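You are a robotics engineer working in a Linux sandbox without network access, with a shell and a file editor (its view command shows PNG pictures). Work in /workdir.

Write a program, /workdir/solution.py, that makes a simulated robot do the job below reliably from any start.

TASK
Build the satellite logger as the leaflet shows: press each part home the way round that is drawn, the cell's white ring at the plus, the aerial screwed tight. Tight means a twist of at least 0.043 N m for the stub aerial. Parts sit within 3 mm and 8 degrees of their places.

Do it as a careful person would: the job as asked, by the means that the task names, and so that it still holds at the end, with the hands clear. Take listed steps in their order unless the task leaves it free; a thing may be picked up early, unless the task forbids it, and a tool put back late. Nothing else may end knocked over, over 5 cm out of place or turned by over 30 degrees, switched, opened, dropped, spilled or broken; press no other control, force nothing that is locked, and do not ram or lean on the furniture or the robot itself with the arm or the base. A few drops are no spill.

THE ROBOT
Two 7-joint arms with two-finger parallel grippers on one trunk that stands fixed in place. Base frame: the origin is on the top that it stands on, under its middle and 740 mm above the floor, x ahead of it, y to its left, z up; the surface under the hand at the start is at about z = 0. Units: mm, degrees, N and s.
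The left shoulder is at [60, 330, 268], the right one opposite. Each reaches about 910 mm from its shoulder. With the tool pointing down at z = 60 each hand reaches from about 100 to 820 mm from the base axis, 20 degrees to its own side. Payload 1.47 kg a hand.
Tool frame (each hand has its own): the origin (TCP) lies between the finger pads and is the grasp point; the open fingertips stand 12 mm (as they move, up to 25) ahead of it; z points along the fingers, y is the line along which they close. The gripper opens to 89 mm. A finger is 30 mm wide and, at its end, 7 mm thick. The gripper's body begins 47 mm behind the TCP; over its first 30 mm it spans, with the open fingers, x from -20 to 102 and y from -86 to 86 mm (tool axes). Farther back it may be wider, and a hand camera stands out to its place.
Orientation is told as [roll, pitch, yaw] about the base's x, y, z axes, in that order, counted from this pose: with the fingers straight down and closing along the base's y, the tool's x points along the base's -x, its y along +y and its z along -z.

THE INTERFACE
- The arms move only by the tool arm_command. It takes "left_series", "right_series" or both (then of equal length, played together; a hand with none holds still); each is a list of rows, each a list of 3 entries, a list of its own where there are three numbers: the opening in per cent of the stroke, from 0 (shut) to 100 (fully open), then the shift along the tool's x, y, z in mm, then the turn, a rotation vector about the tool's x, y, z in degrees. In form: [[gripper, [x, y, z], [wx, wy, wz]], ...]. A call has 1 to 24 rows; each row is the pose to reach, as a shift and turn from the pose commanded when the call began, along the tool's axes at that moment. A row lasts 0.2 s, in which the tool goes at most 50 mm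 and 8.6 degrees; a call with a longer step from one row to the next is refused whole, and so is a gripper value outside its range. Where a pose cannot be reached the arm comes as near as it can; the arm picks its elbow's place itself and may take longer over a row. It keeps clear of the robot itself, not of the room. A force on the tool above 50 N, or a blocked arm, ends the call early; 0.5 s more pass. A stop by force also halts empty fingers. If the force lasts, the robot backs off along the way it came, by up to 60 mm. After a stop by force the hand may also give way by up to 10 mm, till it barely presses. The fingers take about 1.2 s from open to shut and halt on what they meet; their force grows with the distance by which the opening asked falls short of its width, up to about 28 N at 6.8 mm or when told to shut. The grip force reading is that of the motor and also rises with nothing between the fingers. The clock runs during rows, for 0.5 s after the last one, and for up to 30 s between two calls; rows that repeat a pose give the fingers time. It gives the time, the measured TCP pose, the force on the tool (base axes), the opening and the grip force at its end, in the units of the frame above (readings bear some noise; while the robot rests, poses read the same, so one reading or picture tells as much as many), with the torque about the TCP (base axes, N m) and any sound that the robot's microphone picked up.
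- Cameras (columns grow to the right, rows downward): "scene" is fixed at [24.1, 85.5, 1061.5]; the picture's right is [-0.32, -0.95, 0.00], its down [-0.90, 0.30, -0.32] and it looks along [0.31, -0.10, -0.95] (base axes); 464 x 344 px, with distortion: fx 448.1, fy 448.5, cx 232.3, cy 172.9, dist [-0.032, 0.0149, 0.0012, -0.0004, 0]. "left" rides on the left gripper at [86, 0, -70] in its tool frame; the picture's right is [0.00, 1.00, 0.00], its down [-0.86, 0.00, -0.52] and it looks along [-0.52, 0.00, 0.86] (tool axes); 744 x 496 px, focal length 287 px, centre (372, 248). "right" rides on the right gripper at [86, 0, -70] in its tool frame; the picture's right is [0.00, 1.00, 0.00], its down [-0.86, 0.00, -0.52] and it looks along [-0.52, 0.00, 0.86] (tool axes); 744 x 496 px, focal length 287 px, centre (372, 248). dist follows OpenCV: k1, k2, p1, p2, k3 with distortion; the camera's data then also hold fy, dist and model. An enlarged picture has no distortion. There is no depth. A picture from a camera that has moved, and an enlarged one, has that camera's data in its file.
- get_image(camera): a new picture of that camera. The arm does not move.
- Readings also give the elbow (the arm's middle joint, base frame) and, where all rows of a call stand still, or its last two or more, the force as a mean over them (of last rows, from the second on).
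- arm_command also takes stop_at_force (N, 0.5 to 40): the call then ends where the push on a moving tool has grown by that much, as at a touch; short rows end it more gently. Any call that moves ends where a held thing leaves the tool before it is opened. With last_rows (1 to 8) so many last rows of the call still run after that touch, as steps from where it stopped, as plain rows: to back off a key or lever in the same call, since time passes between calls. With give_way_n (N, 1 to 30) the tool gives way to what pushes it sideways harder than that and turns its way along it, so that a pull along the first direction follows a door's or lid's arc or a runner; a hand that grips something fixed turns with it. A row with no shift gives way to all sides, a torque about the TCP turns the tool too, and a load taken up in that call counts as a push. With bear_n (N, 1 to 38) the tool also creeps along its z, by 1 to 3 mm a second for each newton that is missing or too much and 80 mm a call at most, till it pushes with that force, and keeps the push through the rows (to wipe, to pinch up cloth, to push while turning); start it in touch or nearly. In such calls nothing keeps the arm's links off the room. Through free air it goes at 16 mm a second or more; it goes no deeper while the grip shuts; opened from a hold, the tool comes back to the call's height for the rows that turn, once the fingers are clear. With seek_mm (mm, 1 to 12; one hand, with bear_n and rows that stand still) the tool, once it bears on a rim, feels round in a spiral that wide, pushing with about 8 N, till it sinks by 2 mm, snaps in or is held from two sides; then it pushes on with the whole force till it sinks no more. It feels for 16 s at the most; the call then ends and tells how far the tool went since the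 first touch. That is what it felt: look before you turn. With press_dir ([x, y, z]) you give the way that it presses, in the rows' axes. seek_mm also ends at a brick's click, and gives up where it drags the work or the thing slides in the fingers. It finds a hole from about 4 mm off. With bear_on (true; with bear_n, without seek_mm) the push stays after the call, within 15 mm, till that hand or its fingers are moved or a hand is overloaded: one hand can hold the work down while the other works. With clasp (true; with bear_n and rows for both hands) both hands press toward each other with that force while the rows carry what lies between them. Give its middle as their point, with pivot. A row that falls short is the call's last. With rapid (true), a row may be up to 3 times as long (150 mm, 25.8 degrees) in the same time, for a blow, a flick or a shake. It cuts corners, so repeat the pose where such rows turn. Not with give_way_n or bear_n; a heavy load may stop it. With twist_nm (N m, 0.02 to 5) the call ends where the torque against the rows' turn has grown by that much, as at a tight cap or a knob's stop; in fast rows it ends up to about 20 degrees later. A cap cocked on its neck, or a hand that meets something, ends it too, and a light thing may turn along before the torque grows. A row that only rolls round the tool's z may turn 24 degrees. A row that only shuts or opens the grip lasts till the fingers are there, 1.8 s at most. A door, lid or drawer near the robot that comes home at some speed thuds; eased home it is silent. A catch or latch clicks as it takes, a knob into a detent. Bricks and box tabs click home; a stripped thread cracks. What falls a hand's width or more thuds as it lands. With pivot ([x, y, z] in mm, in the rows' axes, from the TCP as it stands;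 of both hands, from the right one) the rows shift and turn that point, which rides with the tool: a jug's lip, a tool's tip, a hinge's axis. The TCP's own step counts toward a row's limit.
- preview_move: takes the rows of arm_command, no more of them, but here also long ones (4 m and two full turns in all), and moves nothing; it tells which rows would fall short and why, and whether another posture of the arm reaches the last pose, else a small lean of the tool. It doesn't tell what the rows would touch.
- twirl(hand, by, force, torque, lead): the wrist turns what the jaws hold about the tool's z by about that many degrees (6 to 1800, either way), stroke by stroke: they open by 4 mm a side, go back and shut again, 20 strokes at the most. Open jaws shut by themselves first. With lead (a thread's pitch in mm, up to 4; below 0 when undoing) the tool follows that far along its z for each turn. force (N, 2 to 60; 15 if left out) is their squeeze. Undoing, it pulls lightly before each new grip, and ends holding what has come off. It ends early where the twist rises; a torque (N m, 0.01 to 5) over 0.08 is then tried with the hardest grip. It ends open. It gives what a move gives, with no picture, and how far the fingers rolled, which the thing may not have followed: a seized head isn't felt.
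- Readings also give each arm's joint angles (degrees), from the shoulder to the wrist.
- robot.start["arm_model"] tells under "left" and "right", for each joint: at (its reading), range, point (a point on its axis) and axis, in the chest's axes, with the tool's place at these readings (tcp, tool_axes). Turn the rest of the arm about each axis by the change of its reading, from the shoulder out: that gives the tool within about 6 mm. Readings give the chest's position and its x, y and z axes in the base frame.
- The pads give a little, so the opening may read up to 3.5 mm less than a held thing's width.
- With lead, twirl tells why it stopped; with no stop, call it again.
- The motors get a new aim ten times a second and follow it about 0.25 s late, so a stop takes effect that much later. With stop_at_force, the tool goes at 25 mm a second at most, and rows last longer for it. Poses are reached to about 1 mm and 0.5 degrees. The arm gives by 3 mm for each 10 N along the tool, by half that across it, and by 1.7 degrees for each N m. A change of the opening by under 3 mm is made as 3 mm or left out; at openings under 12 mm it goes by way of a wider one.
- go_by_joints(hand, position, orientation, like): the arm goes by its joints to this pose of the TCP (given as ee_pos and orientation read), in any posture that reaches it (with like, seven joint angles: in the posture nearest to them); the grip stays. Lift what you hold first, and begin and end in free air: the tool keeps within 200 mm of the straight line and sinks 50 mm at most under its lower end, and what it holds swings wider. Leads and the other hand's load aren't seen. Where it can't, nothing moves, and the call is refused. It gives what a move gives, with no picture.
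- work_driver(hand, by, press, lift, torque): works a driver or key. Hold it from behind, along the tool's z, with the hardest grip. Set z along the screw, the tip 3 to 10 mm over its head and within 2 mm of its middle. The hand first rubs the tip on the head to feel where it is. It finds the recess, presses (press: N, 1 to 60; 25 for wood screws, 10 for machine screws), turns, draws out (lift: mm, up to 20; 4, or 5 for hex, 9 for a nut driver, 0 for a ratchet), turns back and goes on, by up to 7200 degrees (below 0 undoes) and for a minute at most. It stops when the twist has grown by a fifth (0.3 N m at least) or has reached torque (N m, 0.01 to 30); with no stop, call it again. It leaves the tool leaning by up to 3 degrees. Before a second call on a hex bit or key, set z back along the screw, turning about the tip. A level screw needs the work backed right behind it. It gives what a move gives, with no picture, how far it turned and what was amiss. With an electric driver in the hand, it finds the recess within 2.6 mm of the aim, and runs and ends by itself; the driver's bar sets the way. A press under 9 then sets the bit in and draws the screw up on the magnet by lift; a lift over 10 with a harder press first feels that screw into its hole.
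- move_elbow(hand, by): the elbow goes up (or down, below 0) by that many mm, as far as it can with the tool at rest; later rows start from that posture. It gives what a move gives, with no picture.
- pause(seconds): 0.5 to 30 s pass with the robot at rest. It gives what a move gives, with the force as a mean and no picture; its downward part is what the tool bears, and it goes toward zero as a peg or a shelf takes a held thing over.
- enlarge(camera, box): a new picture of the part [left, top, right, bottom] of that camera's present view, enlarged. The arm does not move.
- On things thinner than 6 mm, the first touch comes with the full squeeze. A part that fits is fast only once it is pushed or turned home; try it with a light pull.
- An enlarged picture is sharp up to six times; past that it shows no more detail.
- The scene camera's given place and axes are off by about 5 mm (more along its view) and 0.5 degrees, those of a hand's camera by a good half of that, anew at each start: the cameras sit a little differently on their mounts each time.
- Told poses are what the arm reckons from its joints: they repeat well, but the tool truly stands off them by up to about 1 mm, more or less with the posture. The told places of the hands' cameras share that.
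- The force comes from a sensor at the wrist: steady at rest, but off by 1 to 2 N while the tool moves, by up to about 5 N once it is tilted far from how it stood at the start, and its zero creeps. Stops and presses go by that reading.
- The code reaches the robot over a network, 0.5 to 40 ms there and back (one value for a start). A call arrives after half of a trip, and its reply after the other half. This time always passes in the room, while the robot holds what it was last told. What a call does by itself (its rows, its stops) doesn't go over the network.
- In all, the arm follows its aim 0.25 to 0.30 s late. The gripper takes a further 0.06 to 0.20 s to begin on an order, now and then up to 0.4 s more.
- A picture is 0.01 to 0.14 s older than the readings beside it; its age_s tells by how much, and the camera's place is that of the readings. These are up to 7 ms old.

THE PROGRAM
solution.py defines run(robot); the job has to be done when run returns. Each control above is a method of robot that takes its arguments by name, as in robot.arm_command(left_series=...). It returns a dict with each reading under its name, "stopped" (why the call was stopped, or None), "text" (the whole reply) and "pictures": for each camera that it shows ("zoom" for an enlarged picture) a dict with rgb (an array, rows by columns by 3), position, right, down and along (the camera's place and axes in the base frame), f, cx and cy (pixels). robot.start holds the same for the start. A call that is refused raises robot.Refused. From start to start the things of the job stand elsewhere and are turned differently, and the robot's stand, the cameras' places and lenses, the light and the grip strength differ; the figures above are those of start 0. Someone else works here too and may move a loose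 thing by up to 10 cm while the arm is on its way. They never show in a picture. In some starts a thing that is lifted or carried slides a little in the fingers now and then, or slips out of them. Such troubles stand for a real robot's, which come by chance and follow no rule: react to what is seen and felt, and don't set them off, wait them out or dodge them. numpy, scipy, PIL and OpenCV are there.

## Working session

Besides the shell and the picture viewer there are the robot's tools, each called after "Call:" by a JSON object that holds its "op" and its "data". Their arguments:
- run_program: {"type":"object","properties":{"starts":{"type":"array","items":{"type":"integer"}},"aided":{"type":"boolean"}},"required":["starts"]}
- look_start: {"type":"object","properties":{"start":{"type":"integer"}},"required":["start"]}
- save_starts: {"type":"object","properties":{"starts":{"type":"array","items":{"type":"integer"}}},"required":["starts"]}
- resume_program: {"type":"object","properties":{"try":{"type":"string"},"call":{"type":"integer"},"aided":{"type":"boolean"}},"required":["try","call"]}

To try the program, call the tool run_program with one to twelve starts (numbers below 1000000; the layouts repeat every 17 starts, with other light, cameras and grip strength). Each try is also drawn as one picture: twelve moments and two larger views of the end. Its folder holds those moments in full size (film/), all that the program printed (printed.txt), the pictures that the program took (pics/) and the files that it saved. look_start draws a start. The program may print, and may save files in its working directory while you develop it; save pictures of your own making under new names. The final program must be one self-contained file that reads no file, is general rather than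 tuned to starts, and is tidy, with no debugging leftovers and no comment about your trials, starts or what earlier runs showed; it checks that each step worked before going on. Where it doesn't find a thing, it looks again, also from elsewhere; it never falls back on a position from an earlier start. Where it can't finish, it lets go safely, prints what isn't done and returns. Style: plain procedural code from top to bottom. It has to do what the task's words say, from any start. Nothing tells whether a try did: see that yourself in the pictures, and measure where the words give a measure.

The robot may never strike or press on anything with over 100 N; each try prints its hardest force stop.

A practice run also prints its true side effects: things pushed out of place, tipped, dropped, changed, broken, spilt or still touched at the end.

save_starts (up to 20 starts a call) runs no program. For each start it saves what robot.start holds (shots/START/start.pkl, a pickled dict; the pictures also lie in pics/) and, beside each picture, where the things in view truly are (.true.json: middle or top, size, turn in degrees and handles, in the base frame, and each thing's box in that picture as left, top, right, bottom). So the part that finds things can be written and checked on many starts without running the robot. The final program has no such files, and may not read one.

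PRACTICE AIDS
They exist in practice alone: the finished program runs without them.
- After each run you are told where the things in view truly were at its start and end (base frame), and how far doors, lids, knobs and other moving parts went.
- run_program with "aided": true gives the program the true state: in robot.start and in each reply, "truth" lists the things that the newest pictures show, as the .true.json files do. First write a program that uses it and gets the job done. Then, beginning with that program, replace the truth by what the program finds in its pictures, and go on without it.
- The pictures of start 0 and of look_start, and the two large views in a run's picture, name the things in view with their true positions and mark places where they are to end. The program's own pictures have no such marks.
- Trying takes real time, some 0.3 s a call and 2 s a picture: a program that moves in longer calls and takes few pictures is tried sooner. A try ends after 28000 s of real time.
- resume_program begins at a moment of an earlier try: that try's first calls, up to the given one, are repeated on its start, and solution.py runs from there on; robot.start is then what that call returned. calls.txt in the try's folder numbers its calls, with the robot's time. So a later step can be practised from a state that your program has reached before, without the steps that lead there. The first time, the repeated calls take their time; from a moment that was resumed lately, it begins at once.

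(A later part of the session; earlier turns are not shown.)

```bash
cd /workdir && cat dev/plan.py dev/eye.py
```

```text
# ---------------------------------------------------------------- choosing a grasp

ASIDE, DEPTH = (values.ravel() for values in np.meshgrid(np.arange(-15, 16, 1.5), np.arange(-6, 13, 0.75)))
FLIP = frame(rotation=turn("z", 180))


def best_grasp(part, solid, axis, lean, P, cost_at_goal):
    """The best grasp of one of the part's solids that closes along its x or y axis and leans about that axis."""
    closing = np.eye(3)[axis]
    ahead = Rotation.from_rotvec(lean * closing, degrees=True).apply(-UP)
    R, size = np.c_[np.cross(closing, ahead), closing, ahead], 2 * solid.half[axis]
    spots = np.array([solid.half * (a * (not part.round) * np.eye(3)[1 - axis] + b * UP)
                      for a in np.linspace(-1, 1, 11) for b in np.linspace(-1, 1, 11)])
    local = spots @ R
    cover = ((15.5 - np.abs(local[:, 0] - ASIDE[:, None])) / 3).clip(0, 1) * ((DEPTH[:, None] - local[:, 2]) / 4).clip(0, 1)
    share = cover.mean(1) + 1e-9
    off_centre = cover @ (local[:, 0] + (solid.middle - part.middle) @ R[:, 0]) / len(spots) / share
    origins = solid.middle + np.outer(ASIDE, R[:, 0]) + np.outer(DEPTH - fingertip(size), ahead)
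    cost = np.where(share < 0.15, np.inf, -np.log(share)) + (off_centre / 12) ** 2 + (ASIDE / 25) ** 2 + 0.005 * DEPTH
    tips = origins[:, None] + gripper(round(size - 2)).tips @ R.T
    cost += cost_at_goal(tips) + np.where((solid is not part.grip) & (tips[..., 2].max(1) > -1), np.inf, 0)
    options = []
    for play in (5, 9):
        back = (fingertip(size) - fingertip(size + play)) * ahead
        total = cost + crowding(apply(P, (origins + back)[:, None] + gripper(round(size + play)).tips @ R.T)) + 1.5 / play
        options.append(SimpleNamespace(cost=total.min(), pose=frame(origins[total.argmin()], R), size=size, opening=size + play))
    return min(options, key=lambda option: option.cost)


def hand_cost(T, opening):
    """Cost of the hand at a pose and on its last stretch towards it."""
    points = gripper(round(opening)).points
    return crowding(apply(T, points + [[[0, 0, 0]], [[0, 0, -22]]])).max() + (angle_between(T[:3, 2], -UP) / 60) ** 2


def rests(part, axis):
    """The angles about its x or y axis at which the part rests on a level top."""
    outline = part.hull[:, [1 - axis, 2]] - part.middle[[1 - axis, 2]]
    outline = outline[ConvexHull(outline).vertices]
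    angles = []
    for a, b in zip(outline, np.roll(outline, -1, axis=0)):
        along = unit(b - a)
        if min(-a @ along, b @ along) > 0.14 * abs(a @ [along[1], -along[0]]):
            angles.append(np.degrees(np.arctan2(along[1], along[0])) * (1 if axis else -1))
    return angles


def standing(part, R, place):
    """Pose of the part, turned by R, on the floor at a place."""
    return frame(np.r_[place[:2] - (R @ part.middle)[:2], place[2] - (part.hull @ R[2]).min()], R)


def twins(part, P):
    """The poses in which the part looks the same as in P, as far as they matter for a grasp."""
    if not part.round:
        return [P]
    if abs(P[2, 2]) > 0.9:
        return [P @ frame(rotation=turn("z", yaw)) for yaw in range(0, 180, 30)]
    level = unit(np.cross(UP, P[:3, 2]))
    return [frame(P[:3, 3], np.c_[np.cross(level, P[:3, 2]), level, P[:3, 2]])]


def reaches(P, grasp):
    """Both ways round and with both hands: the cost, the hand and the grasp's pose in the part's frame."""
    for G in (grasp.pose, grasp.pose @ FLIP):
        cost = grasp.cost + hand_cost(P @ G, grasp.opening) + likeness_cost(P @ G, W.failed, 8, 20)
        for hand in HANDS if cost < np.inf else ():
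            total = cost + strain(hand, P @ G) + 0.15 * (hand != W.active)
            if total < np.inf:
                yield total, hand, G


def seat_cost(part, hand, T, size):
    """Cost of the hand's pose at the seat; to screw, the wrist needs room to both sides."""
    cost = hand_cost(T, size + 5) + strain(hand, T)
    if part.name == "aerial" and cost < np.inf:
        cost += (posture(hand, T)[6] / 30) ** 2
    return cost


def direct_plans(part, P, seat):
    """Ways to take the part so that it goes into its seat with the fingers pointing down."""
    lean = np.degrees(np.arctan2(seat[2, 0], seat[2, 2]))
    for start in twins(part, P):
        for axis in (1,) if part.round else (0, 1):
            grasp = best_grasp(part, part.grip, axis, lean, start, lambda points: crowding(apply(seat, points)))
            goals = twins(part, seat) + [T @ FLIP for T in twins(part, seat)] if part.round and lean == 0 else [seat]
            for cost, hand, G in reaches(start, grasp):
                ends = [seat_cost(part, hand, goal @ G, grasp.size) for goal in goals]
                yield SimpleNamespace(cost=cost + min(ends), hand=hand, start=start, grasp=G, size=grasp.size,
                                      opening=grasp.opening, goal=goals[np.argmin(ends)], direct=True)


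def free_places(near):
    """Some bare, level places, the nearest to a point first."""
    edges = grown(W.floor.astype(np.uint8), 1) > W.floor
    bare = (np.maximum(W.fixed, W.loose) <= W.floor.clip(0, MAT_TOP)) & ~edges & (GRID[..., 0] > 130) & (within_mat(W.mat, GRID) > -120)
    room = cv2.distanceTransform(bare.astype(np.uint8), cv2.DIST_L2, 5)
    merit = np.where(room > 22, room.clip(0, 42) + W.floor - np.linalg.norm(GRID - near, axis=-1) / 25, -np.inf)
    places = []
    while merit.max() > -np.inf and len(places) < 10:
        best = np.unravel_index(merit.argmax(), CELLS)
        places.append(GRID[best] + W.floor[best] * UP)
        merit[window(places[-1], 70)] = -np.inf
    return places


def level_cost(points):
    """Cost of each set of points above a bare top at height zero; what reaches below it means letting go higher up."""
    room = points[..., 2].min(-1)
    return np.where(room < -32, np.inf, np.where(room < 0.8, 1.2 - room / 10, np.exp(-room.clip(0) / 0.8)))


def turnings(part, start, seat):
    """Ways to take the part and hold it over a bare top so that it comes to rest no farther from upright.

    A module that lies on its face is taken by its plug, and let go as soon as it would tip the right way.
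    """
    tilt = angle_between(start[2, :3], seat[2, :3])
    face_down = tilt > 140 and part.name in MODULES
    solid = part.solids[1] if face_down else part.grip
    for axis in (1,) if part.round else (0, 1):
        for angle in rests(part, axis) + ([72, -72, 80, -80] if face_down else []) if abs(start[2, axis]) < 0.4 else ():
            rest = standing(part, turn("xy"[axis], angle), np.zeros(3))
            left = angle_between(rest[2, :3], seat[2, :3])
            idle = left > tilt - 20
            for lean in range(-180, 180, 15 if idle else 5) if left < tilt + 15 else ():
                slants = [angle_between(T[2, :3], turn("xy"[axis], lean) @ UP) for T in (start, rest)]
                if max(slants) < 66 and sum(slants) < 125:
                    grasp = best_grasp(part, solid, axis, lean, start, lambda points: level_cost(apply(rest, points)))
                    for cost, hand, G in reaches(start, grasp):
                        points = apply(rest @ G, gripper(round(grasp.size + 5)).points)
                        cost += level_cost(points) + (slants[1] / 60) ** 2 + 2 + left / 12 + 5 * idle * W.idle_moves
                        yield SimpleNamespace(cost=cost, hand=hand, start=start, grasp=G, size=grasp.size, opening=grasp.opening,
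                                              goal=shifted(rest, max(0, 0.8 - points[:, 2].min()) * UP), direct=False, idle=idle)


def awkwardness(hand, P, seat):
    """Cost of coming at a part that lies tilted from half way between above and its own top."""
    top = P[:3, :3] @ seat[2, :3]
    if top[2] > 0.95:
        return 0
    closing = unit(np.cross(UP, top + 1e-6))
    ahead = Rotation.from_rotvec(40 * closing, degrees=True).apply(-UP)
    T = frame(P[:3, 3] - 35 * ahead, np.c_[np.cross(closing, ahead), closing, ahead])
    return min(3, *(strain(hand, T @ G) + hand_cost(T @ G, 35) for G in (np.eye(4), FLIP)))


def staged_plans(part, P, seat):
    """Ways to take the part and set it down in the open, where a hand that can reach its seat takes it anew."""
    takes = [take for start in twins(part, P) for take in turnings(part, start, seat) if take.cost < np.inf]
    able = [hand for hand in HANDS if min(strain(hand, pointing_down(seat[:3, 3], yaw)) for yaw in (90, 270)) < 1.5]
    places = [place for place in free_places((P[:3, 3] + seat[:3, 3]) / 2)
              if any(260 < np.hypot(*(place[:2] - [60, 330 * SIDE[hand]])) < 600 for hand in able or HANDS)]
    for take in sorted(takes, key=lambda take: take.cost)[:4]:
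        for rank, place in enumerate(places[:4]):
            for goal in (frame(place, turn("z", yaw)) @ take.goal for yaw in range(0, 360, 30)):
                cost = take.cost + 0.1 * rank + crowding(apply(goal @ take.grasp, gripper(round(take.size + 5)).points))
                if cost < take.cost + 3:
                    cost += strain(take.hand, goal @ take.grasp) + awkwardness(take.hand, goal, seat)
                    yield SimpleNamespace(**{**vars(take), "cost": cost, "goal": goal})


def choose_plan(part, P, seat):
    plans = list(direct_plans(part, P, seat))
    if min([plan.cost for plan in plans], default=np.inf) > 2.8:
        plans += staged_plans(part, P, seat)
    plans = [plan for plan in plans if plan.cost < np.inf]
    if not plans:
        raise Trouble("no way to grip it")
    return min(plans, key=lambda plan: plan.cost)


# ---------------------------------------------------------------- looking

CAMERA = frame([86, 0, -70], np.array([[0, -0.8562, -0.5166], [1, 0, 0], [0, -0.5166, 0.8562]]))
FOCAL, PICTURE = 287.3, np.array([744, 496])


def take_picture(hand, point=None, radius=None):
    """A picture of the hand's camera, enlarged round a point if one is given, with the hand's pose and fingers."""
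    if point is None:
        picture = call("get_image", camera=hand)["pictures"][hand]
    else:
        local = apply(np.linalg.inv(tool(hand) @ CAMERA @ W.correction[hand]), point)
        half = np.clip(radius * FOCAL / local[2], 42, 248) * np.array([1.5, 1])
        low = np.clip(PICTURE / 2 + FOCAL * local[:2] / local[2] - half, 0, PICTURE - 2 * half)
        picture = call("enlarge", camera=hand, box=np.r_[low, low + 2 * half].astype(int).tolist())["pictures"]["zoom"]
    return dict(picture, hand=hand, fingers=(gripper(round(width(hand))), tool(hand)))


def view_of(picture):
    hand = picture["hand"]
    return make_view(picture, W.correction[hand], W.gain[hand], W.mat, [picture["fingers"]])


def look(hand, point, radius):
    return view_of(take_picture(hand, point, radius))


def viewpoint(point, yaw, offset):
    """Tool pose, fingers down, that puts a point at an offset from the camera along the tool's axes."""
    R = turn("z", yaw) @ DOWN
    return frame(point - R @ (CAMERA[:3, 3] + offset), R)


def view_cost(hand, T, point):
    """Cost of a viewpoint: the arm's strain, and what stands in the hand's way or in the line of sight."""
    sight = np.linspace(point + 10 * UP, apply(T, CAMERA[:3, 3]), 40)
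    index = cells(sight)
    hiding = (W.fixed[index] > sight[:, 2]) | (W.loose[index] > sight[:, 2].clip(point[2] + 55))
    cost = 3 * hiding.any() + 3 * hand_cost(shifted(T, -15 * UP), 89)
    return cost + strain(hand, T) if cost < np.inf else cost


def look_closely(point, radius):
    """Three enlarged views of a place from different sides; each time from other sides than the last."""
    options, best = [], (np.inf,)
    for hand, yaw, height, ahead, aside in product(HANDS, range(0, 360, 30), (200, 260, 330), (0, -0.25), (0, -0.35, 0.35, -0.6, 0.6)):
        offsets = height * (np.array([[-0.09, -0.4, 1], [-0.47, 0, 1], [-0.09, 0.4, 1]]) + [ahead, aside, 0])
        repeats = sum(np.linalg.norm(point - earlier) < 25 and abs((yaw - side + 180) % 360 - 180) < 70 for earlier, side in W.looks)
        turning = angle_between(tool(hand)[:3, 0], -turn("z", yaw)[:, 0]) / 900 + 0.3 * (hand != W.active)
        options.append((height / 150 - 2 * ahead + 1.5 * abs(aside) + 0.6 * repeats + turning, hand, yaw, offsets))
    for cost, hand, yaw, offsets in sorted(options, key=lambda option: option[0]):
        poses = [viewpoint(point, yaw, offset) for offset in offsets]
        for T in poses:
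            cost += view_cost(hand, T, point) / 3 if cost < best[0] else 0
        if cost < best[0]:
            best = cost, hand, yaw, poses
    if best[0] == np.inf:
        raise Trouble("no hand can look at it")
    _, hand, yaw, poses = best
    W.looks.append((point, yaw))
    open_to(hand, 89)
    views = []
    for T in poses:
        travel(hand, T)
        views.append(look(hand, point, radius))
    return views


# ---------------------------------------------------------------- the workplace

def find_mat(views):
    """The mat's rough pose. What is not blue counts little against it, since an arm may stand in between."""
    for view in views:
        view.maps["mat"] = likeness(view, "mat").clip(-0.15)
    return search(MAT, views, np.array([330.0, 0, 0]), [turn("z", yaw) for yaw in range(-16, 17, 2)], (0,), 5, 260)[0][1]


def survey_pictures():
    """Pictures of the whole table, each half by the hand on its side; each time from other places than the last."""
    pictures, height, offset = [], (240, 275, 215)[W.surveys % 3], (0, 45, -45)[W.surveys % 3]
    for hand in (W.active, other(W.active)):
        if not holds(hand):
            open_to(hand, 89)
        for ahead, aside in ((400, 120), (400, 370), (270, 370), (250, 120)):
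            place = [ahead + abs(offset) / 2, W.mat[1, 3] + SIDE[hand] * aside + offset, height]
            poses = [pointing_down(place, yaw) for yaw in (180, 150, 210, 120, 240)]
            for T in [T for T in poses if strain(hand, T) + hand_cost(T, 89) < 3][:1]:
                travel(hand, T)
                pictures.append(take_picture(hand))
    W.surveys += 1
    return pictures


def nearest_views(views, point, count):
    """The views that see a point from nearest by, past the fingers."""
    able = [view for view in views if inside(view, project(view, point)[0], 15) and not blocked(view, point[None], view.blockers)[0]]
    return sorted(able, key=lambda view: np.linalg.norm(view.pose[:3, 3] - point))[:count]


def find_carrier(views):
    """The carrier's rough pose; once it is known, it is taken to have turned by less than a right angle since."""
    middle = shifted(W.mat, (BOARD_TOP - 1.6) * UP)[:3, 3]
    turns = [R for R in (turn("z", yaw) for yaw in range(0, 360, 5)) if W.carrier is None or R[:, 0] @ W.carrier[:3, 0] > 0]
    views = nearest_views(views, middle, 3)
    score, T = search(CARRIER_ROUGH, views, middle, turns, (0,), 3, 190)[0]
    if score < 6000:
        raise Trouble("the carrier board is not in sight")
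    return polish(CARRIER_ROUGH, T, views, (2, 2, 0, 0, 0, 2))


def align_print(view, T, reach):
    """The carrier's pose shifted, by up to reach (mm), so that its white print lies on the view's bright lines."""
    grey, scale = view.rgb.astype(np.float32).mean(2), view.f / project(view, T[:3, 3])[1]
    lines = cv2.GaussianBlur((grey - cv2.GaussianBlur(grey, (0, 0), 2 * scale)).clip(0, 40), (0, 0), 0.7 * scale)
    marks = CARRIER.faces[(CARRIER.colours[CARRIER.faces[:, 7].astype(int)] == "silk") & (CARRIER.faces[:, 5] > 0), :3]
    across = np.arange(-reach, reach + 1.0)
    shifts = np.array(np.meshgrid(across, across, across[1::2] * 0.7)).reshape(3, -1).T
    pixels = project(view, apply(T, marks) + shifts[:, None])[0]
    return shifted(T, shifts[(sample(lines, pixels) * inside(view, pixels)).sum(1).argmax()])


def calibrate(hand):
    """Correct the place of a hand's camera, and the carrier's pose, from three views of the carrier."""
    middle, views = W.carrier[:3, 3], []
    for yaw in (90, 180, 270):
        travel(hand, viewpoint(middle, bearing(hand, middle) + SIDE[hand] * yaw, [-55, 0, 205]))
        views.append(look(hand, middle, 120))
    seen = [align_print(view, W.carrier, 10) for view in views]

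    def errors(values):
        correction, carrier = nudge(np.eye(4), values[:6]), nudge(W.carrier, values[6:])
        gaps = [step_between(carrier, view.told @ correction @ np.linalg.inv(view.pose) @ T) for view, T in zip(views, seen)]
        return np.r_[np.ravel(gaps * np.array([4, 4, 4, 400, 400, 400])), values[:6] / [2.5, 2.5, 6, 0.005, 0.005, 0.005],
                     (carrier[2, 3] - BOARD_TOP) / 0.3, carrier[2, :2] / 0.003]

    for reaches in ((2, 2, 1.5, 1, 1, 0.6), (1.5, 1, 1, 0.6)):
        seen, shares = zip(*(refine(CARRIER, T, [view], reaches, (5, 5, 5, 2, 2, 2)) for view, T in zip(views, seen)))
        values = least_squares(errors, np.zeros(12), loss="cauchy", f_scale=2).x
        correction, carrier = nudge(np.eye(4), values[:6]), nudge(W.carrier, values[6:])
        seen = [view.pose @ np.linalg.inv(view.told @ correction) @ carrier for view in views]
    if np.median(shares) < 0.45:
        raise Trouble("the carrier board does not show clearly")
    W.correction[hand], W.carrier = correction, carrier
    W.calibrated.append(hand)


def sight_carrier(view, blockers):
    """Note the carrier's pose as one view shows it; tells whether it is about where it was."""
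    blockers = blockers + [(part, W.carrier @ seat) for part, seat in W.seated]
    T, share = max((refine(CARRIER, start, [view], (2, 2, 1.5, 1, 0.6, 0.6), (2, 2, 0.7, 0.1, 0.1, 1), blockers=blockers)
                    for start in (W.carrier, align_print(view, W.carrier, 8))), key=lambda result: result[1])
    log('carrier', sb(W.carrier, T), share)
    if share > 0.42:
        ray = view.pose[:3, 2] / view.pose[2, 2]
        W.carrier = frame(T[:3, 3] + ray * (BOARD_TOP - T[2, 3]), turn("z", np.degrees(np.arctan2(T[1, 0], T[0, 0]))))
    return share > 0.42


def find_leaflet(views):
    """The pose of the middle of the leaflet's foot, by the nearest long, dark line behind the mat."""
    area = window(apply(W.mat, [180, 0, 0]), 380)
    lines = 0
    for view in views:
        grey = view.rgb.astype(np.float32).mean(2)
        lines += from_above(view, (cv2.GaussianBlur(grey, (0, 0), 2) - cv2.GaussianBlur(grey, (0, 0), 0.7)).clip(-6, 6), area, 0)
    trials = np.array(list(product(range(152, 205), range(-120, 121, 20), np.arange(-4, 4.1, 0.5))))
    poses = [W.mat @ frame([ahead, aside, 0], turn("z", yaw)) for ahead, aside, yaw in trials]
    spots = np.array([apply(T, np.outer(np.arange(-205, 206, 5), [0, 1, 0])) for T in poses]) - GRID[area][0, 0]
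    strengths = sample(lines, spots[..., 1::-1]).mean(1)
    return poses[np.argmax(strengths / strengths.max() - 0.02 * trials[:, 0])]


def survey():
    """Look over the table and map it anew; the first time, also calibrate the cameras."""
    pictures, W.views, W.taken = survey_pictures(), [], []
    if W.carrier is None:
        W.gain = {hand: white_balance([picture["rgb"] for picture in pictures if picture["hand"] == hand]) for hand in HANDS}
        W.mat = find_mat([view_of(picture) for picture in pictures])
    seen = find_carrier([view_of(picture) for picture in pictures])
    if W.carrier is None or np.linalg.norm(step_between(W.carrier, seen) * [1, 1, 0, 0, 0, 120]) > 7:
        W.carrier = seen
    map_fixed_things()
    for hand in (W.active, other(W.active)):
        if hand not in W.calibrated:
            calibrate(hand)
    W.mat = refine(MAT, W.mat, [view_of(picture) for picture in pictures], (16, 12, 8, 5, 3, 2), (30, 30, 0.01, 0.01, 0.01, 5),
                   blockers=[(CARRIER_FOOT, W.carrier)])[0]
    W.views = [view_of(picture) for picture in pictures]
    W.leaflet = find_leaflet(W.views)
    map_fixed_things()
    map_loose_things(W.views, window(W.mat[:3, 3], 620), np.r_[4:40:4, 40:170:10])
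    log('survey', W.mat[:3, 3], W.carrier[:3, 3], W.leaflet[:3, 3])
```

```bash
cd /workdir && cat dev/find.py dev/job.py
```

```text
# ---------------------------------------------------------------- finding the parts

def over_floor(view, image, area, height):
    """What an image of the view shows at a height above the table, the mat or the carrier, cell by cell."""
    return sum((W.floor[area] == level) * from_above(view, image, area, level + height) for level in (0, MAT_TOP, BOARD_TOP))


def cue(part, view, area):
    """Map of how much the view stands out in the part's colours; for the knob, of its dark top in a bright ring."""
    contrast = ((cv2.absdiff(view.balanced, cv2.medianBlur(view.balanced, 55)).max(-1) - np.float32(15)) / 25).clip(0, 1)
    for model, T in [(CARRIER_FITTINGS, np.eye(4))] + W.seated:
        contrast[silhouette(model, W.carrier @ T, view, 1.5)] = 0
    colours = set(part.colours) - {"black", "slate", "glass", "olive", "metal", "gold"} or {"black"}
    found = over_floor(view, contrast * np.max([likeness(view, colour) for colour in colours], axis=0).clip(0.25), area, 7)
    if part.name == "knob":
        grey = over_floor(view, view.rgb[..., 1].astype(np.float32), area, 16)
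        ring = cv2.circle(np.zeros((15, 15), np.uint8), (7, 7), 7, 1)
        found += grown((cv2.erode(grown(grey, 1), ring) - grown(grey, 3)).clip(0, 30), 4) / 10
    return found


def spots(part):
    """The places where the wide views show most cues of the part, each with its merit, the best first."""
    area, total, weight = window(W.mat[:3, 3], 620), 0, 1e-9
    for view in W.views:
        seen = over_floor(view, 1 - silhouette(*view.blockers[0], view, 3).astype(np.float32), area, 7) > 0.99
        nearness = seen * (400 / np.linalg.norm(GRID[area] - view.pose[:3, 3], axis=-1)) ** 8
        total, weight = total + nearness * cue(part, view, area), weight + nearness
    level = (W.fixed[area] <= MAT_TOP) | (W.floor[area] > MAT_TOP)
    merit = cv2.GaussianBlur((total / weight * level * (weight > 1e-2)).astype(np.float32), (0, 0), 5)
    peaks = (merit == grown(merit, 12)) & (merit > 0.05) & (GRID[area][..., 0] > 0)
    found = zip(GRID[area][peaks] + W.floor[area][peaks][:, None] * UP, merit[peaks])
    return sorted((spot for spot in found if not emptied(spot[0])), key=lambda spot: -spot[1])


def rotations(part, step):
    """Orientations in which a part may lie, about step degrees apart."""
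    slants = np.arange(0, 181, 1.5 * step)
    tilts = [turn("y", slant) for slant in slants]
    if not part.round:
        tilts += [turn(axis, sign * slant) for axis, sign in (("y", -1), ("x", 1), ("x", -1)) for slant in slants[1:-1]]
    return [turn("z", yaw) @ R for R in tilts for yaw in range(0, 1 if part.round and abs(R[2, 2]) > 0.99 else 360, step)]


def forms(part, step):
    """The models that the part may show as, each with its orientations."""
    return [(part, rotations(part, step))] + [(AERIAL_IN_CUP, [np.eye(3)])] * (part.name == "aerial")


def colour_share(model, T, views):
    """How much (-1 to 1) of what the views should show of the model has its colours."""
    area = np.mean([sum(areas.sum() for _, _, areas in visible_faces(model, T, view)) for view in views])
    return agreement(model, [T], views)[0] / max(area, 1)


def rough_fits(part, place, merit):
    """How well the part fits into the wide views near a place, and where; the knob is too small and plain for that."""
    views = nearest_views(W.views, place + 10 * UP, 3)
    if part.name == "knob":
        yield merit, place + part.middle
    for model, turns in forms(part, 30) if len(views) > 1 and part.name != "knob" else ():
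        T = search(model.rough, views, place, turns, (0, 6), 2, min(0.7 * part.size, 26))[0][1]
        T, share = refine(model.rough, polish(model.rough, T, views, (2, 2, 2, 10, 10, 10), 4), views, (3, 2.5, 2), (2, 2, 2, 6, 6, 6))
        yield share + (colour_share(model.rough, T, views) + merit) / 4, apply(T, part.middle)


def sightings(part, on_carrier):
    """The places, on the carrier or off it, where the wide views show something like the part, the likeliest first."""
    hints, places = [hint for hint in spots(part) if (hint[0][2] > MAT_TOP) == on_carrier], []
    found = [entry for hint in hints[:6 if on_carrier else 16] for entry in rough_fits(part, *hint)]
    for view in W.views:
        view.maps.clear()
    for _, place in sorted(found, key=lambda entry: -entry[0]):
        if not emptied(place) and not mounted(place) and all(np.linalg.norm(place - earlier) > 15 for earlier in places):
            places.append(place)
    return places


def emptied(place):
    """Whether a part has been taken from the place since the wide views were made."""
    return any(np.linalg.norm((place - middle)[:2]) < 14 for middle in W.taken)


def mounted(place):
    """Whether the place is the middle of a part that is already in its seat."""
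    return any(np.linalg.norm(place - apply(W.carrier @ seat, part.middle)) < 6 for part, seat in W.seated)


def difference(part, A, B):
    """How far (mm) the part's corners lie apart in two poses, at the most; a round part is taken by its axis."""
    points = np.outer(part.hull[:, 2], UP) if part.round else part.hull
    return np.linalg.norm(apply(A, points) - apply(B, points), axis=1).max()


def fit(part, views, place):
    """The pose of the part near a place on the floor that explains the views best, and the share of its edges that they show."""
    results = []
    for model, turns in forms(part, 15):
        picks = []
        for _, T in search(model.rough, views, place, turns, (0, 5, 10), 1.6, np.clip(0.6 * part.size, 12, 26)):
            if len(picks) < 8 and all(difference(part, T, pick) > 9 for pick in picks):
                picks.append(T)
        for T in picks:
            T = polish(model.rough, T, views, (1.5, 1.5, 2, 8, 8, 6))
            for reaches in ((2, 2, 1.5, 1.2), (1.2, 1, 0.7, 0.6)):
                T, share = refine(model, T, views, reaches, (2, 2, 2, 6, 6, 6))
            results.append((share + colour_share(model, T, views), T, share))
    return max(results, key=lambda result: result[0])[1:]


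def inspect(part, place):
    """Look closely at a place and map it; the part's pose if it lies there."""
    ground = np.r_[place[:2], W.floor[cells(place)]]
    views = look_closely(ground + 10 * UP, 50)
    P, share = fit(part, views, ground)
    log('inspect', part.name, place, apply(P, part.middle), 'share', share, colour_share(part, P, views), 'tilt', angle_between(P[:3, 2], UP))
    if share < 0.52 or share + colour_share(part, P, views) / 2 < 0.65 or mounted(apply(P, part.middle)):
        return None
    map_loose_things(views, window(ground, 45), np.arange(2, 70, 2), [(part, P)])
    W.taken.append(apply(P, part.middle))
    return P


def places_to_look(part, last_seen):
    """Where the part was last, or else where it seems to be; after that the table is looked over again and again."""
    yield from sightings(part, False)[:4] if last_seen is None else [last_seen]
    for count in (2, 3, 5):
        survey()
        for on_carrier in (False, True):
            yield from sightings(part, on_carrier)[:count]


def find(part, last_seen):
    for place in places_to_look(part, last_seen):
        P = inspect(part, place)
        if P is not None:
            return P
    raise Lost("it is nowhere to be seen")


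# ---------------------------------------------------------------- handling a part

SLIDES = (0, 3, 6, -3)
SEARCH = ((0, 0), (0, 0), (1.3, 0), (-1.3, 0), (0, 1.3), (0, -1.3), (2.6, 0), (-2.6, 0), (0, 0))


def take_hold(part, plan):
    """Shut the fingers on the part as planned; gives its pose in the hand."""
    hand = plan.hand
    open_to(hand, plan.opening)
    travel(hand, plan.start @ plan.grasp @ frame([0, 0, -22]))
    view = look(hand, apply(plan.start, part.middle), 0.5 * part.size + 22)
    P, share = refine(part, plan.start, [view], (2, 2, 1.5, 1, 0.6), (1.5, 1.5, 0.5, 1, 1, 2), blockers=[(CUP, plan.start)] * (part.name == "aerial"))
    log('pre', sb(plan.start, P), share)
    if share < 0.38:
        raise Trouble("it no longer lies where it was")
    W.failed += [P @ plan.grasp, P @ plan.grasp @ FLIP]
    settle(hand, P @ plan.grasp @ frame([0, 0, -7]))
    move(hand, P @ plan.grasp, stride=3, stop_at_force=8)
    log('at', sb(P @ plan.grasp, tool(hand)), st(hand))
    if step_between(tool(hand), P @ plan.grasp)[2] > 2:
        raise Trouble("the fingers met something")
    open_to(hand, 0)
    log('shut', st(hand), plan.size)
    if not -3.5 < width(hand) - plan.size < 2:
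        open_to(hand, plan.opening)
        raise Trouble("the fingers did not close on it")
    del W.failed[-2:]
    held = np.linalg.inv(tool(hand)) @ P
    held[1, 3] -= apply(held, part.grip.middle)[1]
    return held


def lift(hand):
    if shift(hand, 25 * UP, stride=10) or not holds(hand):
        raise Trouble("it did not come up")


def measure_held(hand, part, held, view, slides=(0,)):
    """The part's pose in the hand as the view shows it. One view shows depth badly, so only the given slides are tried."""
    slender, T, results = part.name == "aerial", tool(hand), []
    freedom = (2, 0.5, 0.05, 0.3, 0.3, 0.5) if slender else (2, 0.5, 0.05, 1.5, 1.5, 1.5)
    for aside, down, swing_by in product((0, -3, 3), slides, (0,) if slender else (0, -8, 8, -16, 16)):
        middle = frame(apply(held, part.middle))
        start = T @ frame([aside, 0, down]) @ middle @ frame(rotation=turn("y", swing_by)) @ np.linalg.inv(middle) @ held
        P, share = refine(part, start, [view], (2.5, 2, 1.5, 1, 0.6, 0.6), freedom, T[:3, :3])
        results.append((share - 0.02 * abs(down) - 0.008 * abs(swing_by) - 0.01 * difference(part, P, T @ held), share, np.linalg.inv(T) @ P))
    _, share, measured = max(results, key=lambda result: result[0])
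    log('held', sb(np.eye(4), measured @ np.linalg.inv(held)), 'mid', apply(measured, part.middle) - apply(held, part.middle), share, 'plain', results[0][1])
    if not holds(hand) or share < (0.15 if slender else 0.3):
        raise Trouble("it is not in the hand as it should be")
    return measured


def lower_to_touch(hand, depth):
    """Lower the hand in small steps until what it holds rests on something."""
    zero = force(hand)
    for _ in range(int(depth / 0.8)):
        if shift(hand, -0.8 * UP) or (force(hand) - zero)[2] > 1.2:
            return


def set_down(part, plan, held):
    hand = plan.hand
    travel(hand, shifted(plan.goal @ np.linalg.inv(held), 16 * UP))
    held = measure_held(hand, part, held, look(hand, apply(tool(hand) @ held, part.middle), 0.5 * part.size + 22), SLIDES)
    settle(hand, shifted(plan.goal @ np.linalg.inv(held), 2.5 * UP))
    lower_to_touch(hand, 7)
    log('down', sb(plan.goal, tool(hand) @ held), st(hand))
    W.last_seen = apply(tool(hand) @ held, part.middle)
    open_to(hand, 2 * np.abs(apply(held, part.hull)[:, 1]).max() + 8)
    move(hand, tool(hand) @ frame([0, 0, -25]))


def press(hand, aim, limit, rim=np.inf):
    """Push straight down over a point, giving way sideways, until something snaps or the push has reached the limit (N).

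    A hard stop above the height rim ends the push early. Gives the height of the first touch.
    """
    zero, asked, touch = force(hand), tool(hand)[:3, 3], None
    inward = unit(np.array([60, 330 * SIDE[hand]]) - aim[:2])
    for _ in range(24):
        load, here = force(hand) - zero, tool(hand)[:3, 3]
        touch = here[2] + load[2] / 30 if touch is None and load[2] > 2 else touch
        if W.snapped or load[2] > limit - 2 or here[2] < aim[2] - 4 or (load[2] > 12 and here[2] > max(rim, touch - 0.8)):
            break
        down = min(3.0 if touch is None else 2.2, (limit - load[2]) / 2.4)
        sideways = 0.6 * (aim[:2] - here[:2]) if touch is None else (load[:2] + down * inward) / 6
        stopped = command(hand, [np.r_[np.r_[sideways, -down] @ tool(hand)[:3, :3], 0, 0, 0]])["stopped"]
        asked = tool(hand)[:3, 3] if stopped else asked + np.r_[sideways, -down]
        log('  press', np.round(tool(hand)[:3, 3] - aim, 1), np.round(force(hand) - zero, 1))
        if stopped:
            break
    shift(hand, 0.85 * (tool(hand)[:3, 3] - asked), stride=6)
    log('  eased', np.round(tool(hand)[:3, 3] - aim, 1), np.round(force(hand) - zero, 1))
    return touch


def gap_at_seat(hand, part, seat):
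    """How far the part stands above its seat, as the hand's camera shows it; infinite if it is not in the seat."""
    goal = W.carrier @ seat
    view = look(hand, apply(goal, part.middle), 50)
    sight_carrier(view, [(part, goal), (part, shifted(goal, 5 * UP))])
    goal = W.carrier @ seat
    P, share = max((refine(part, shifted(goal, lift * UP), [view], (2, 1.5, 1, 0.6, 0.6), (0.4, 0.4, 4, 2, 2, 2)) for lift in (0, 2.5, 5, 7.5)),
                   key=lambda result: result[1])
    log('gap', sb(goal, P), share)
    return P[2, 3] - goal[2, 3] if share > (0.2 if part.name == "aerial" else 0.4) else np.inf


def enter(part, plan, held, seat, entry):
    """Bring the part over its seat and push it in, at least so far that it stays there.

    Where it stands up on the rim, that tells how far it reaches out of the hand; it is then aimed anew.
    """
    hand, local, slides = plan.hand, np.linalg.inv(W.carrier) @ plan.goal, SLIDES
    travel(hand, shifted(W.carrier @ local @ np.linalg.inv(held), (entry + 12) * UP))
    for offset in SEARCH:
        view = look(hand, apply(W.carrier @ local, part.middle * (part.name != "aerial")) + 8 * UP, 50)
        held = measure_held(hand, part, held, view, slides)
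        if not sight_carrier(view, [(part, tool(hand) @ held)]):
            survey()
            travel(hand, shifted(W.carrier @ local @ np.linalg.inv(held), (entry + 12) * UP))
            continue
        home = W.carrier @ local @ np.linalg.inv(held) @ frame([*offset, 0])
        settle(hand, shifted(home, (entry + 6) * UP))
        W.snapped = False
        touch = press(hand, home[:3, 3], 11 if part.name == "aerial" else 30, home[2, 3] + entry - 3)
        left, early = tool(hand)[2, 3] - home[2, 3], np.nan if touch is None else touch - home[2, 3] - entry
        log('enter', part.name, offset, 'early', early, 'left', left, W.snapped)
        if W.snapped or left < entry - 3.5 + np.clip(early, 0, 1):
            return
        if early > -2 and left > entry + early - 1:
            held, slides = frame([0, 0, early]) @ held, (0,)
        shift(hand, 12 * UP)
    raise Trouble("it would not go into its seat")


def screw_tight(hand):
    """Twirl the aerial down its thread, then turn on by degrees; tells whether the wrist felt well over the twist asked for."""
    for _ in range(5):
        log('before twirl', joints(hand))
        stopped = call("twirl", hand=hand, by=720, force=15, torque=0.06, lead=0.7)["stopped"]
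        W.opening[hand] = width(hand)
        log('twirl', st(hand), joints(hand))
        if stopped:
            zero, twists = np.array(W.readings[hand + "_wrist_torque"]), [0, 0]
            open_to(hand, 0)
            while len(twists) < 10 and np.mean(twists[-2:]) < 0.075:
                command(hand, [[0, 0, 0, 0, 0, np.radians(3)]])
                twists.append((zero - W.readings[hand + "_wrist_torque"]) @ tool(hand)[:3, 2])
            log('twists', np.array(twists))
            if np.mean(twists[-2:]) > 0.06:
                return True
    return False


def press_from_above(hand, part, seat):
    """Push the part home with the tips of the shut fingers."""
    goal = W.carrier @ seat
    T = frame([*goal[:2, 3], apply(goal, part.hull)[:, 2].max() + fingertip(0)], tool(hand)[:3, :3])
    move(hand, shifted(T, 22 * UP))
    open_to(hand, 0)
    settle(hand, shifted(T, 9 * UP))
    press(hand, T[:3, 3], 45)
    shift(hand, 15 * UP)
    open_to(hand, 45)


def make_fast(part, plan, seat):
    """Screw the part tight or push it home in its seat, let go of it, and see that it sits there."""
    hand = plan.hand
    fast = screw_tight(hand) if part.name == "aerial" else W.snapped
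    open_to(hand, plan.size + 6)
    W.last_seen = apply(W.carrier @ seat, part.middle)
    shift(hand, 22 * UP)
    if not fast and part.name != "aerial":
        press_from_above(hand, part, seat)
    gap = gap_at_seat(hand, part, seat)
    if not (fast and gap < 2.5 if part.name == "aerial" else W.snapped or gap < 1.2):
        raise Trouble("it does not sit home")


def let_go(hand):
    """Get the hand clear after a mishap; what it still holds is laid on a bare place."""
    if holds(hand):
        shift(hand, 25 * UP)
        for place, yaw in product(free_places(tool(hand)[:3, 3]), (0, 45, -45, 90, -90)):
            T = frame(place + 75 * UP, turn("z", yaw) @ tool(hand)[:3, :3])
            if strain(hand, T) + hand_cost(shifted(T, -40 * UP), width(hand) + 8) < 4:
                travel(hand, T)
                shift(hand, -65 * UP, stride=3, stop_at_force=6)
                break
    W.last_seen = tool(hand)[:3, 3] if W.opening[hand] == 0 else W.last_seen
    open_to(hand, max(W.opening[hand], width(hand) + 8))
    move(hand, tool(hand) @ frame([0, 0, -25]))


def mount(part, seat, entry):
    """Find a part, turn it upright if need be, and make it fast in its seat."""
    W.last_seen, W.failed, W.looks, W.idle_moves, W.barred = None, [], [], 0, {hand: [] for hand in HANDS}
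    for _ in range(16):
        try:
            P = find(part, W.last_seen)
            W.last_seen, W.snapped = apply(P, part.middle), False
            plan = choose_plan(part, P, W.carrier @ seat)
            log('plan', part.name, plan.hand, 'direct' if plan.direct else 'staged', plan.cost, 'to tilt', angle_between(plan.goal[2, :3], seat[2, :3]), plan.goal[:3, 3])
            held = take_hold(part, plan)
            if not plan.direct:
                lift(plan.hand)
                set_down(part, plan, held)
                W.idle_moves = (W.idle_moves + 1) * plan.idle
                continue
            if difference(part, P, shifted(W.carrier @ seat, 1.5 * UP)) > 3.5:
                lift(plan.hand)
                enter(part, plan, held, seat, entry)
            make_fast(part, plan, seat)
            W.seated.append((part, seat))
            map_fixed_things()
            return
        except (Trouble, W.robot.Refused) as trouble:
            print(f"{part.name}: {trouble}; trying again")
            log('trouble', st(W.active))
            let_go(W.active)
    raise Lost("all attempts failed")


def get_ready(robot):
    W.robot, W.readings, W.active, W.snapped = robot, dict(robot.start), "left", False
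    W.opening, W.correction = {hand: 88.8 for hand in HANDS}, {hand: np.eye(4) for hand in HANDS}
    W.carrier, W.seated, W.calibrated, W.surveys, W.barred = None, [], [], 0, {hand: [] for hand in HANDS}
    scene = call("get_image", camera="scene")["pictures"]["scene"]
    W.mat = find_mat([make_view(scene, gain=white_balance([scene["rgb"]]))])
    W.leaflet, W.loose = W.mat @ frame([160, 0, 0]), np.zeros(CELLS, np.float32)
    map_fixed_things()
    W.parked = {hand: limbs(hand, posture(hand, parking_pose(hand))) for hand in HANDS}
    park("right")
    survey()


def run(robot):
    try:
        get_ready(robot)
        for name, seat, entry in STEPS[len(W.seated):]:
            mount(PARTS[name], seat, entry)
            log('DONE', name)
        park(W.active)
    except (Lost, Trouble, robot.Refused) as reason:
        print(f"Stopped: {reason}. Not done:", ", ".join(name for name, _, _ in STEPS[len(W.seated):]))
    finally:
        dump()
```

```bash
cd /workdir && cat dev/dbg.py dev/off.py dev/set.py dev/res.py dev/t14.py; for f in h0 h1 h2; do echo "--- $f"; cat tmp/$f.py; done; cat tmp/par.sh tmp/s.sh; ls tmp/*.pkl; df -h . | tail -1; du -sh runs
```

```text
import pickle, time
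np.set_printoptions(suppress=True, precision=2, linewidth=200)
NCALL = [0]
PICS = []
def log(*a):
    _print('[%d %.0f]' % (NCALL[0], W.readings.get('t', 0)), *[np.round(x, 2) if isinstance(x, (float, np.floating)) else x for x in a], flush=True, file=LOG)
_print = print
LOG = open('log.txt', 'w')
def print(*a):
    log('PRINT', *a)
    if 'trying again' not in str(a): _print(*a)
def st(h): return 'p %s f %s tq %s w %.1f' % (np.round(tool(h)[:3, 3], 1), np.round(force(h), 1), W.readings[h + '_wrist_torque'], width(h))
def sb(A, B): return np.round(step_between(A, B) * [1, 1, 1, 57.3, 57.3, 57.3], 1)
def extra(r): return ' | '.join(l for l in r['text'].split('\n') if not l.startswith(('left_', 'right_', 'chest', 't:', 'stops so far', 'left joints', 'right joints')))
_call = call
LAST = []
def call(name, **a):
    try: r = _call(name, **a)
    except W.robot.Refused as e:
        log('   REFUSED', name, str(e)[:400], {k: np.round(v, 0) for k, v in a.items() if k in ('position', 'like')}, joints(a.get('hand', W.active)))
        raise
    NCALL[0] += 1
    e = extra(r) if 'pictures' not in r or not r['pictures'] else ''
    if e or r.get('stopped'): log('   !', name, str(r.get('stopped'))[:110], e[:200] if not r.get('stopped') else '')
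    LAST[:] = r.get('truth') or LAST
    return r
_take = take_picture
def take_picture(hand, point=None, radius=None):
    p = _take(hand, point, radius)
    PICS.append(dict({k: v for k, v in p.items() if k not in ('fingers', 'rgb')}, tool=tool(hand), width=width(hand), call=NCALL[0], point=point, truth=[t for t in LAST if 'shirt' not in t['name']], label=getattr(W, 'label', None),
                     jpg=cv2.imencode('.png', p['rgb'])[1]))
    return p
def dump():
    import resource, os
    log('memory', resource.getrusage(resource.RUSAGE_SELF).ru_maxrss // 1024, 'cpu', time.process_time(), os.cpu_count())
    state = {k: v for k, v in vars(W).items() if k in ('mat', 'carrier', 'leaflet', 'correction', 'gain', 'active', 'opening')}
    state['seated'] = [(p.name, s) for p, s in W.seated]
    state['loose'] = getattr(W, 'loose', np.zeros(1)).astype(np.uint8)
    pickle.dump((state, PICS), open('dump.pkl', 'wb'))
import sys; sys.path.insert(0,'/workdir/dev')
import numpy as np, cv2
import pickle, time
from scipy.spatial import ConvexHull
from sheet import sheet, rect, gam
np.set_printoptions(suppress=True, precision=2, linewidth=170)
def load(*names):
    for n in names: exec(open(f'/workdir/dev/{n}.py').read(), globals())
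def cam(view): return dict(position=view.pose[:3,3], right=view.pose[:3,0], down=view.pose[:3,1], along=view.pose[:3,2], f=view.f, cx=view.centre[0], cy=view.centre[1], rgb=view.rgb)
def overlay(model,T,view,reach=0.5,crop=None,g=0.7,blockers=()):
    im=gam(view.rgb,g).copy(); f=edge_offsets(model,T,view,reach,list(blockers))
    s=1
    if crop:
        c,d=project(view,T[:3,3]+T[:3,:3]@model.hull.mean(0)); r=crop*view.f/d; s=200/r
        M=np.array([[s,0,200-s*c[0]],[0,s,200-s*c[1]]]); im=cv2.warpAffine(im,M,(400,400),flags=cv2.INTER_CUBIC)
    if f:
        px=project(view,f.points)[0]
        if crop: px=px*s+M[:,2]
        for p,o,w in zip(px,f.offsets,f.weights):
            cv2.circle(im,(int(p[0]*16),int(p[1]*16)),16,(0,255,0) if w>0.4 and abs(o)<0.2 else (255,0,0),-1,cv2.LINE_AA,4)
    return im
def fit_dims(solids, obs, spacing, reach, free, stiff=0.5, drift=0.4, blockers=()):
    """obs: list of [T, views, drift]; free: dict solid index -> string of which among 'xywdlh' may change"""
    model=build(solids,spacing); P=6*len(solids); H=np.eye(P)/stiff**2; g=np.zeros(P)
    mask=np.array([c in free.get(i,'') for i in range(len(solids)) for c in 'xywdlh'])
    res=[]
    for ob in obs:
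        T,views=ob[0],ob[1]; n=6+3*len(views); rows=[];o=[];w=[]
        if len(ob)<3: ob.append(np.zeros((len(views),3)))
        for k,v in enumerate(views):
            f=edge_offsets(model,shifted(T,ob[2][k]),v,reach,list(blockers))
            if not f: continue
            B=np.zeros((len(f.offsets),n+P)); B[:,:3]=f.normals; B[:,3:6]=np.cross(f.points-T[:3,3],f.normals); B[:,6+3*k:9+3*k]=f.normals
            nl=f.normals@T[:3,:3]
            for r,(e,m) in enumerate(zip(f.edges,nl)):
                i=int(e[12])//2; s=solids[i]; a=(e[:3]-s.middle)/s.half
                B[r,n+6*i:n+6*i+6]=[m[0],m[1],m[0]*a[0]/2,m[1]*a[1]/2,m[2]*(1-a[2])/2,m[2]*(1+a[2])/2]
                if s.half[2]<0.3: B[r,n+6*i+4:n+6*i+6]=[0,m[2]]
                if s.sides>4: B[r,n+6*i+2]+=B[r,n+6*i+3]; B[r,n+6*i+3]=0
            rows.append(B);o.append(f.offsets);w.append(f.weights)
        if not rows: continue
        B=np.vstack(rows); B[:,n:]*=mask; o=np.concatenate(o); w=np.concatenate(w)/(1+(o/(0.45*reach))**2)**2/0.3**2
        A=(B.T*w)@B; b=(B.T*w)@o
        A[:n,:n]+=np.diag(np.r_[[1e-3]*6,[1/drift**2 if len(views)>1 else 1e6]*(n-6)]); b[6:n]-=ob[2].ravel()/drift**2
        Ai=np.linalg.inv(A[:n,:n]); H+=A[n:,n:]-A[n:,:n]@Ai@A[:n,n:]; g+=b[n:]-A[n:,:n]@Ai@b[:n]
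        res.append((ob,Ai,A[:n,n:],b[:n]))
    d=np.linalg.solve(H,g)
    for ob,Ai,C,b in res:
        st=Ai@(b-C@d); ob[0]=moved(ob[0],st,np.eye(3)); ob[2]=ob[2]+st[6:].reshape(-1,3)
    for s,e in zip(solids,d.reshape(-1,6)):
        if s.half[2]<0.3: e[4]=e[5]
        if s.sides>4: e[3]=e[2]
        s.middle=s.middle+[e[0],e[1],(e[4]+e[5])/2]; s.half=s.half+[e[2]/2,e[3]/2,(e[5]-e[4])/2]
    return np.abs(d).max()
def show(solids,idx=None):
    for i,s in enumerate(solids):
        if idx is None or i in idx: print(i,s.colour,'rod' if s.sides>4 else 'box',np.round([s.middle[0],s.middle[1],2*s.half[0],2*s.half[1],s.middle[2]-s.half[2],s.middle[2]+s.half[2]],2))
def restore(run,start):
    state,pics=pickle.load(open(f'/workdir/runs/{run}_start{start}/dump.pkl','rb'))
    W.robot=SimpleNamespace(start=pickle.load(open(f'/workdir/shots/{start%17}/start.pkl','rb'))); W.readings=dict(W.robot.start)
    vars(W).update(state); W.loose=W.loose.astype(np.float32); W.seated=[]; W.failed=[]; W.looks=[]; W.taken=[]; W.idle_moves=0; map_fixed_things(); W.barred={h:[] for h in HANDS}; W.parked={h:limbs(h,posture(h,parking_pose(h))) for h in HANDS}
    for p in pics: p['rgb']=cv2.imdecode(p['jpg'],1); p['fingers']=(gripper(round(p['width'])),p['tool'])
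    return pics
def ALL(*more): load('kin','vis','models','world','mot','plan','eye',*more)
def heat(area=None):
    area=area or np.s_[230:830,int(W.mat[1,3]+950-620):int(W.mat[1,3]+950+560)]
    return cv2.applyColorMap((np.sqrt(np.maximum(W.loose,W.fixed*(W.fixed>8))[area]/170).clip(0,1)*255).astype(np.uint8)[::-1,::-1],cv2.COLORMAP_TURBO)[...,::-1]
exec(open('/workdir/dev/off.py').read()); ALL('find')
import glob
def log(*a): pass
def short(n): return ([k for k in ('controller','display','receiver','sensor','memory','radio','charg','encoder','terminal','knob','aerial','cell') if k in n] or [''])[0].replace('charg','charger')
def layout(k):
    """restores layout k; gives [(name, truth, pictures)] in the order of the steps"""
    s=34+k; run=glob.glob(f'/workdir/runs/03[567]_start{s}')[0].split('/')[-1][:3]
    pics=restore(run,s); n=[i for i,p in enumerate(pics) if p['point'] is None]
    W.views=[view_of(pics[i]) for i in n]; items={}
    for p in pics:
        if p['label']: items.setdefault(str(p['label']),(short(p['label']['name']),p['label'],[]))[2].append(p)
    return sorted(items.values(),key=lambda it:list(PARTS).index(it[0]))
def scenes(k):
    """yields (part, pose, seat) step by step with the maps as they would be"""
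    S=pickle.load(open(f'/workdir/tmp/scenes{k%2}.pkl','rb'))[k]; s=34+k
    restore(glob.glob(f'/workdir/runs/03[567]_start{s}')[0].split('/')[-1][:3],s); W.active='left'
    for (n,T,c,patch),(name,seat,entry) in zip(S,STEPS):
        assert n==name
        W.loose[window(c,45)]=patch; W.idle_moves=0; W.failed=[]
        yield PARTS[n],T,W.carrier@seat
        W.seated.append((PARTS[n],seat)); map_fixed_things()

def restore_state(robot):
    W.robot, W.readings, W.snapped = robot, dict(robot.start), False
    vars(W).update(STATE); W.loose = np.zeros(CELLS, np.float32); W.failed, W.looks, W.taken = [], [], []
    W.seated = [(PARTS[n], s) for n, s, _ in STEPS[:DONE]]
    W.calibrated, W.surveys = list(HANDS), 0
    W.opening = {h: width(h) for h in HANDS}
    W.active = min(HANDS, key=lambda h: -np.linalg.norm(tool(h)[:3, 3] - parking_pose(h)[:3, 3]))
    map_fixed_things()
    W.barred = {h: [] for h in HANDS}; W.parked = {h: limbs(h, posture(h, parking_pose(h))) for h in HANDS}

def get_ready(robot):
    restore_state(robot)
    survey()

def short(n): return ([k for k in ('controller','display','receiver','sensor','memory','radio','charg','encoder','terminal','knob','aerial','cell') if k in n] or [''])[0].replace('charg','charger')
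def run(robot):
    try:
        get_ready(robot)
        things = []
        for p in PICS:
            for t in p['truth']:
                if short(t['name']) and not any(t['name'] == u['name'] and np.linalg.norm(np.subtract(t['centre'], u['centre'])) < 20 for u in things): things.append(t)
        log('things', len(things))
        things.sort(key=lambda t: -t['centre'][1])
        for t in things:
            W.label, W.looks = t, []
            place = np.array(t['centre']) + [2, -2, 0]
            ground = np.r_[place[:2], W.floor[cells(place)]]
            for _ in range(3):
                try:
                    look_closely(ground + 10 * UP, 50)
                    break
                except Trouble as e:
                    log('PRINT', t['name'], e)
    finally:
        dump()
--- h0
# planner scenes: per layout and step the part's pose and the height maps -> tmp/scenes{0,1}.pkl
exec(open('dev/set.py').read())
R={**pickle.load(open('tmp/fits0.pkl','rb')),**pickle.load(open('tmp/fits1.pkl','rb'))}; S={}
for k in range(int(sys.argv[1]),17,2):
    items=layout(k); S[k]=[]
    for n,t,ps in items:
        T,sh,cs,bad=R[k,n,tuple(t['centre'])]; part=PARTS[n]; c=np.array(t['centre']); V=[view_of(p) for p in ps[-3:]]
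        if bad:
            T,sh=fit(part,V[:1],np.r_[c[:2],0]); print(k,n,sh,apply(T,part.middle),c,T[2,:3]); V=V[:1]*2
        area=window(c,45); map_loose_things(V,area,np.arange(2,70,2),[(part,T)])
        S[k].append((n,T,c,W.loose[area].copy()))
pickle.dump(S,open(f'tmp/scenes{sys.argv[1]}.pkl','wb'))
--- h1
exec(open('dev/set.py').read())
for k in range(int(sys.argv[1]),17,2):
    out=[]
    for part,P,seat in scenes(k):
        line=''; note=False; c=apply(P,part.middle); t0=angle_between(P[2,:3],seat[2,:3])
        for stage in range(6):
            try: plan=choose_plan(part,P,seat)
            except Trouble: line+=' NONE'; note=True; break
            pts=apply(plan.start@plan.grasp,gripper(round(plan.opening)).points); sunk=(W.loose[cells(pts)]-pts[:,2]).max()
            line+=' %s%s%.1f/%.0f%s'%(plan.hand[0],'D' if plan.direct else 'I' if plan.idle else 'S',plan.cost,angle_between((plan.start@plan.grasp)[:3,2],-UP),'!%.0f'%sunk if sunk>2 else '')
            note|=sunk>2 or stage>1 or (plan.direct and plan.cost>3.5)
            W.active=plan.hand
            if plan.direct: break
            W.idle_moves=(W.idle_moves+1)*plan.idle; P=plan.goal
        if note: out.append('%s(%.0f,%.0f,t%.0f)%s'%(part.name[:4],c[0],c[1],t0,line))
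    print(k,' | '.join(out),flush=True)
--- h2
exec(open('dev/set.py').read())
ims=[]
for k in map(int,sys.argv[1:]):
    items=layout(k)
    map_loose_things(W.views, window(W.mat[:3, 3], 620), np.r_[4:40:4, 40:170:10])
    y0=int(W.mat[1,3]+950-600); area=np.s_[250:800,y0:y0+1050]; im=np.ascontiguousarray(heat(area))
    for n,t,ps in items: cv2.putText(im,n[:2],(int(1049-(t['centre'][1]+950-y0))-6,int(549-t['centre'][0])+4),0,0.4,(255,255,255))
    cv2.putText(im,str(k),(5,20),0,0.7,(255,255,255)); ims.append(cv2.resize(im,None,fx=0.85,fy=0.85,interpolation=cv2.INTER_AREA))
cv2.imwrite('tmp/o.png',np.vstack([np.hstack(ims[i:i+2]) for i in range(0,len(ims),2)])[...,::-1])
#!/bin/bash
# run a test on both halves of the layouts: tmp/par.sh tmp/g1.py args
export OMP_NUM_THREADS=1 OPENBLAS_NUM_THREADS=1; f=$1; shift
python3 $f 0 "$@" > tmp/o0.txt 2>&1 & python3 $f 1 "$@" > tmp/o1.txt 2>&1; wait; cat tmp/o0.txt tmp/o1.txt | sort -n -s -k1,1
#!/bin/bash
# summary of runs: tmp/s.sh 030
for d in /workdir/runs/$1_start${2:-*}; do echo "== $d"; grep -E "PRINT|enter |DONE|stopped|twists|survey" $d/log.txt | sed -E 's/ +/ /g; s/; trying again//; s/PRINT //' | cut -c1-150 | awk '/DONE/{printf " DONE\n"; next} {printf "%s | ", $0} END{print ""}'; done
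tmp/c1.pkl
tmp/c2.pkl
tmp/c4.pkl
tmp/coll_rows.pkl
tmp/colours.pkl
tmp/f3_0.pkl
tmp/f3_1.pkl
tmp/fits0.pkl
tmp/fits1.pkl
tmp/gains.pkl
tmp/handeye.pkl
tmp/p5_0.pkl
tmp/p5_1.pkl
tmp/scenes0.pkl
tmp/scenes1.pkl
/dev/vda        252G  5.8G   76G   8% /
3.5G	runs
```

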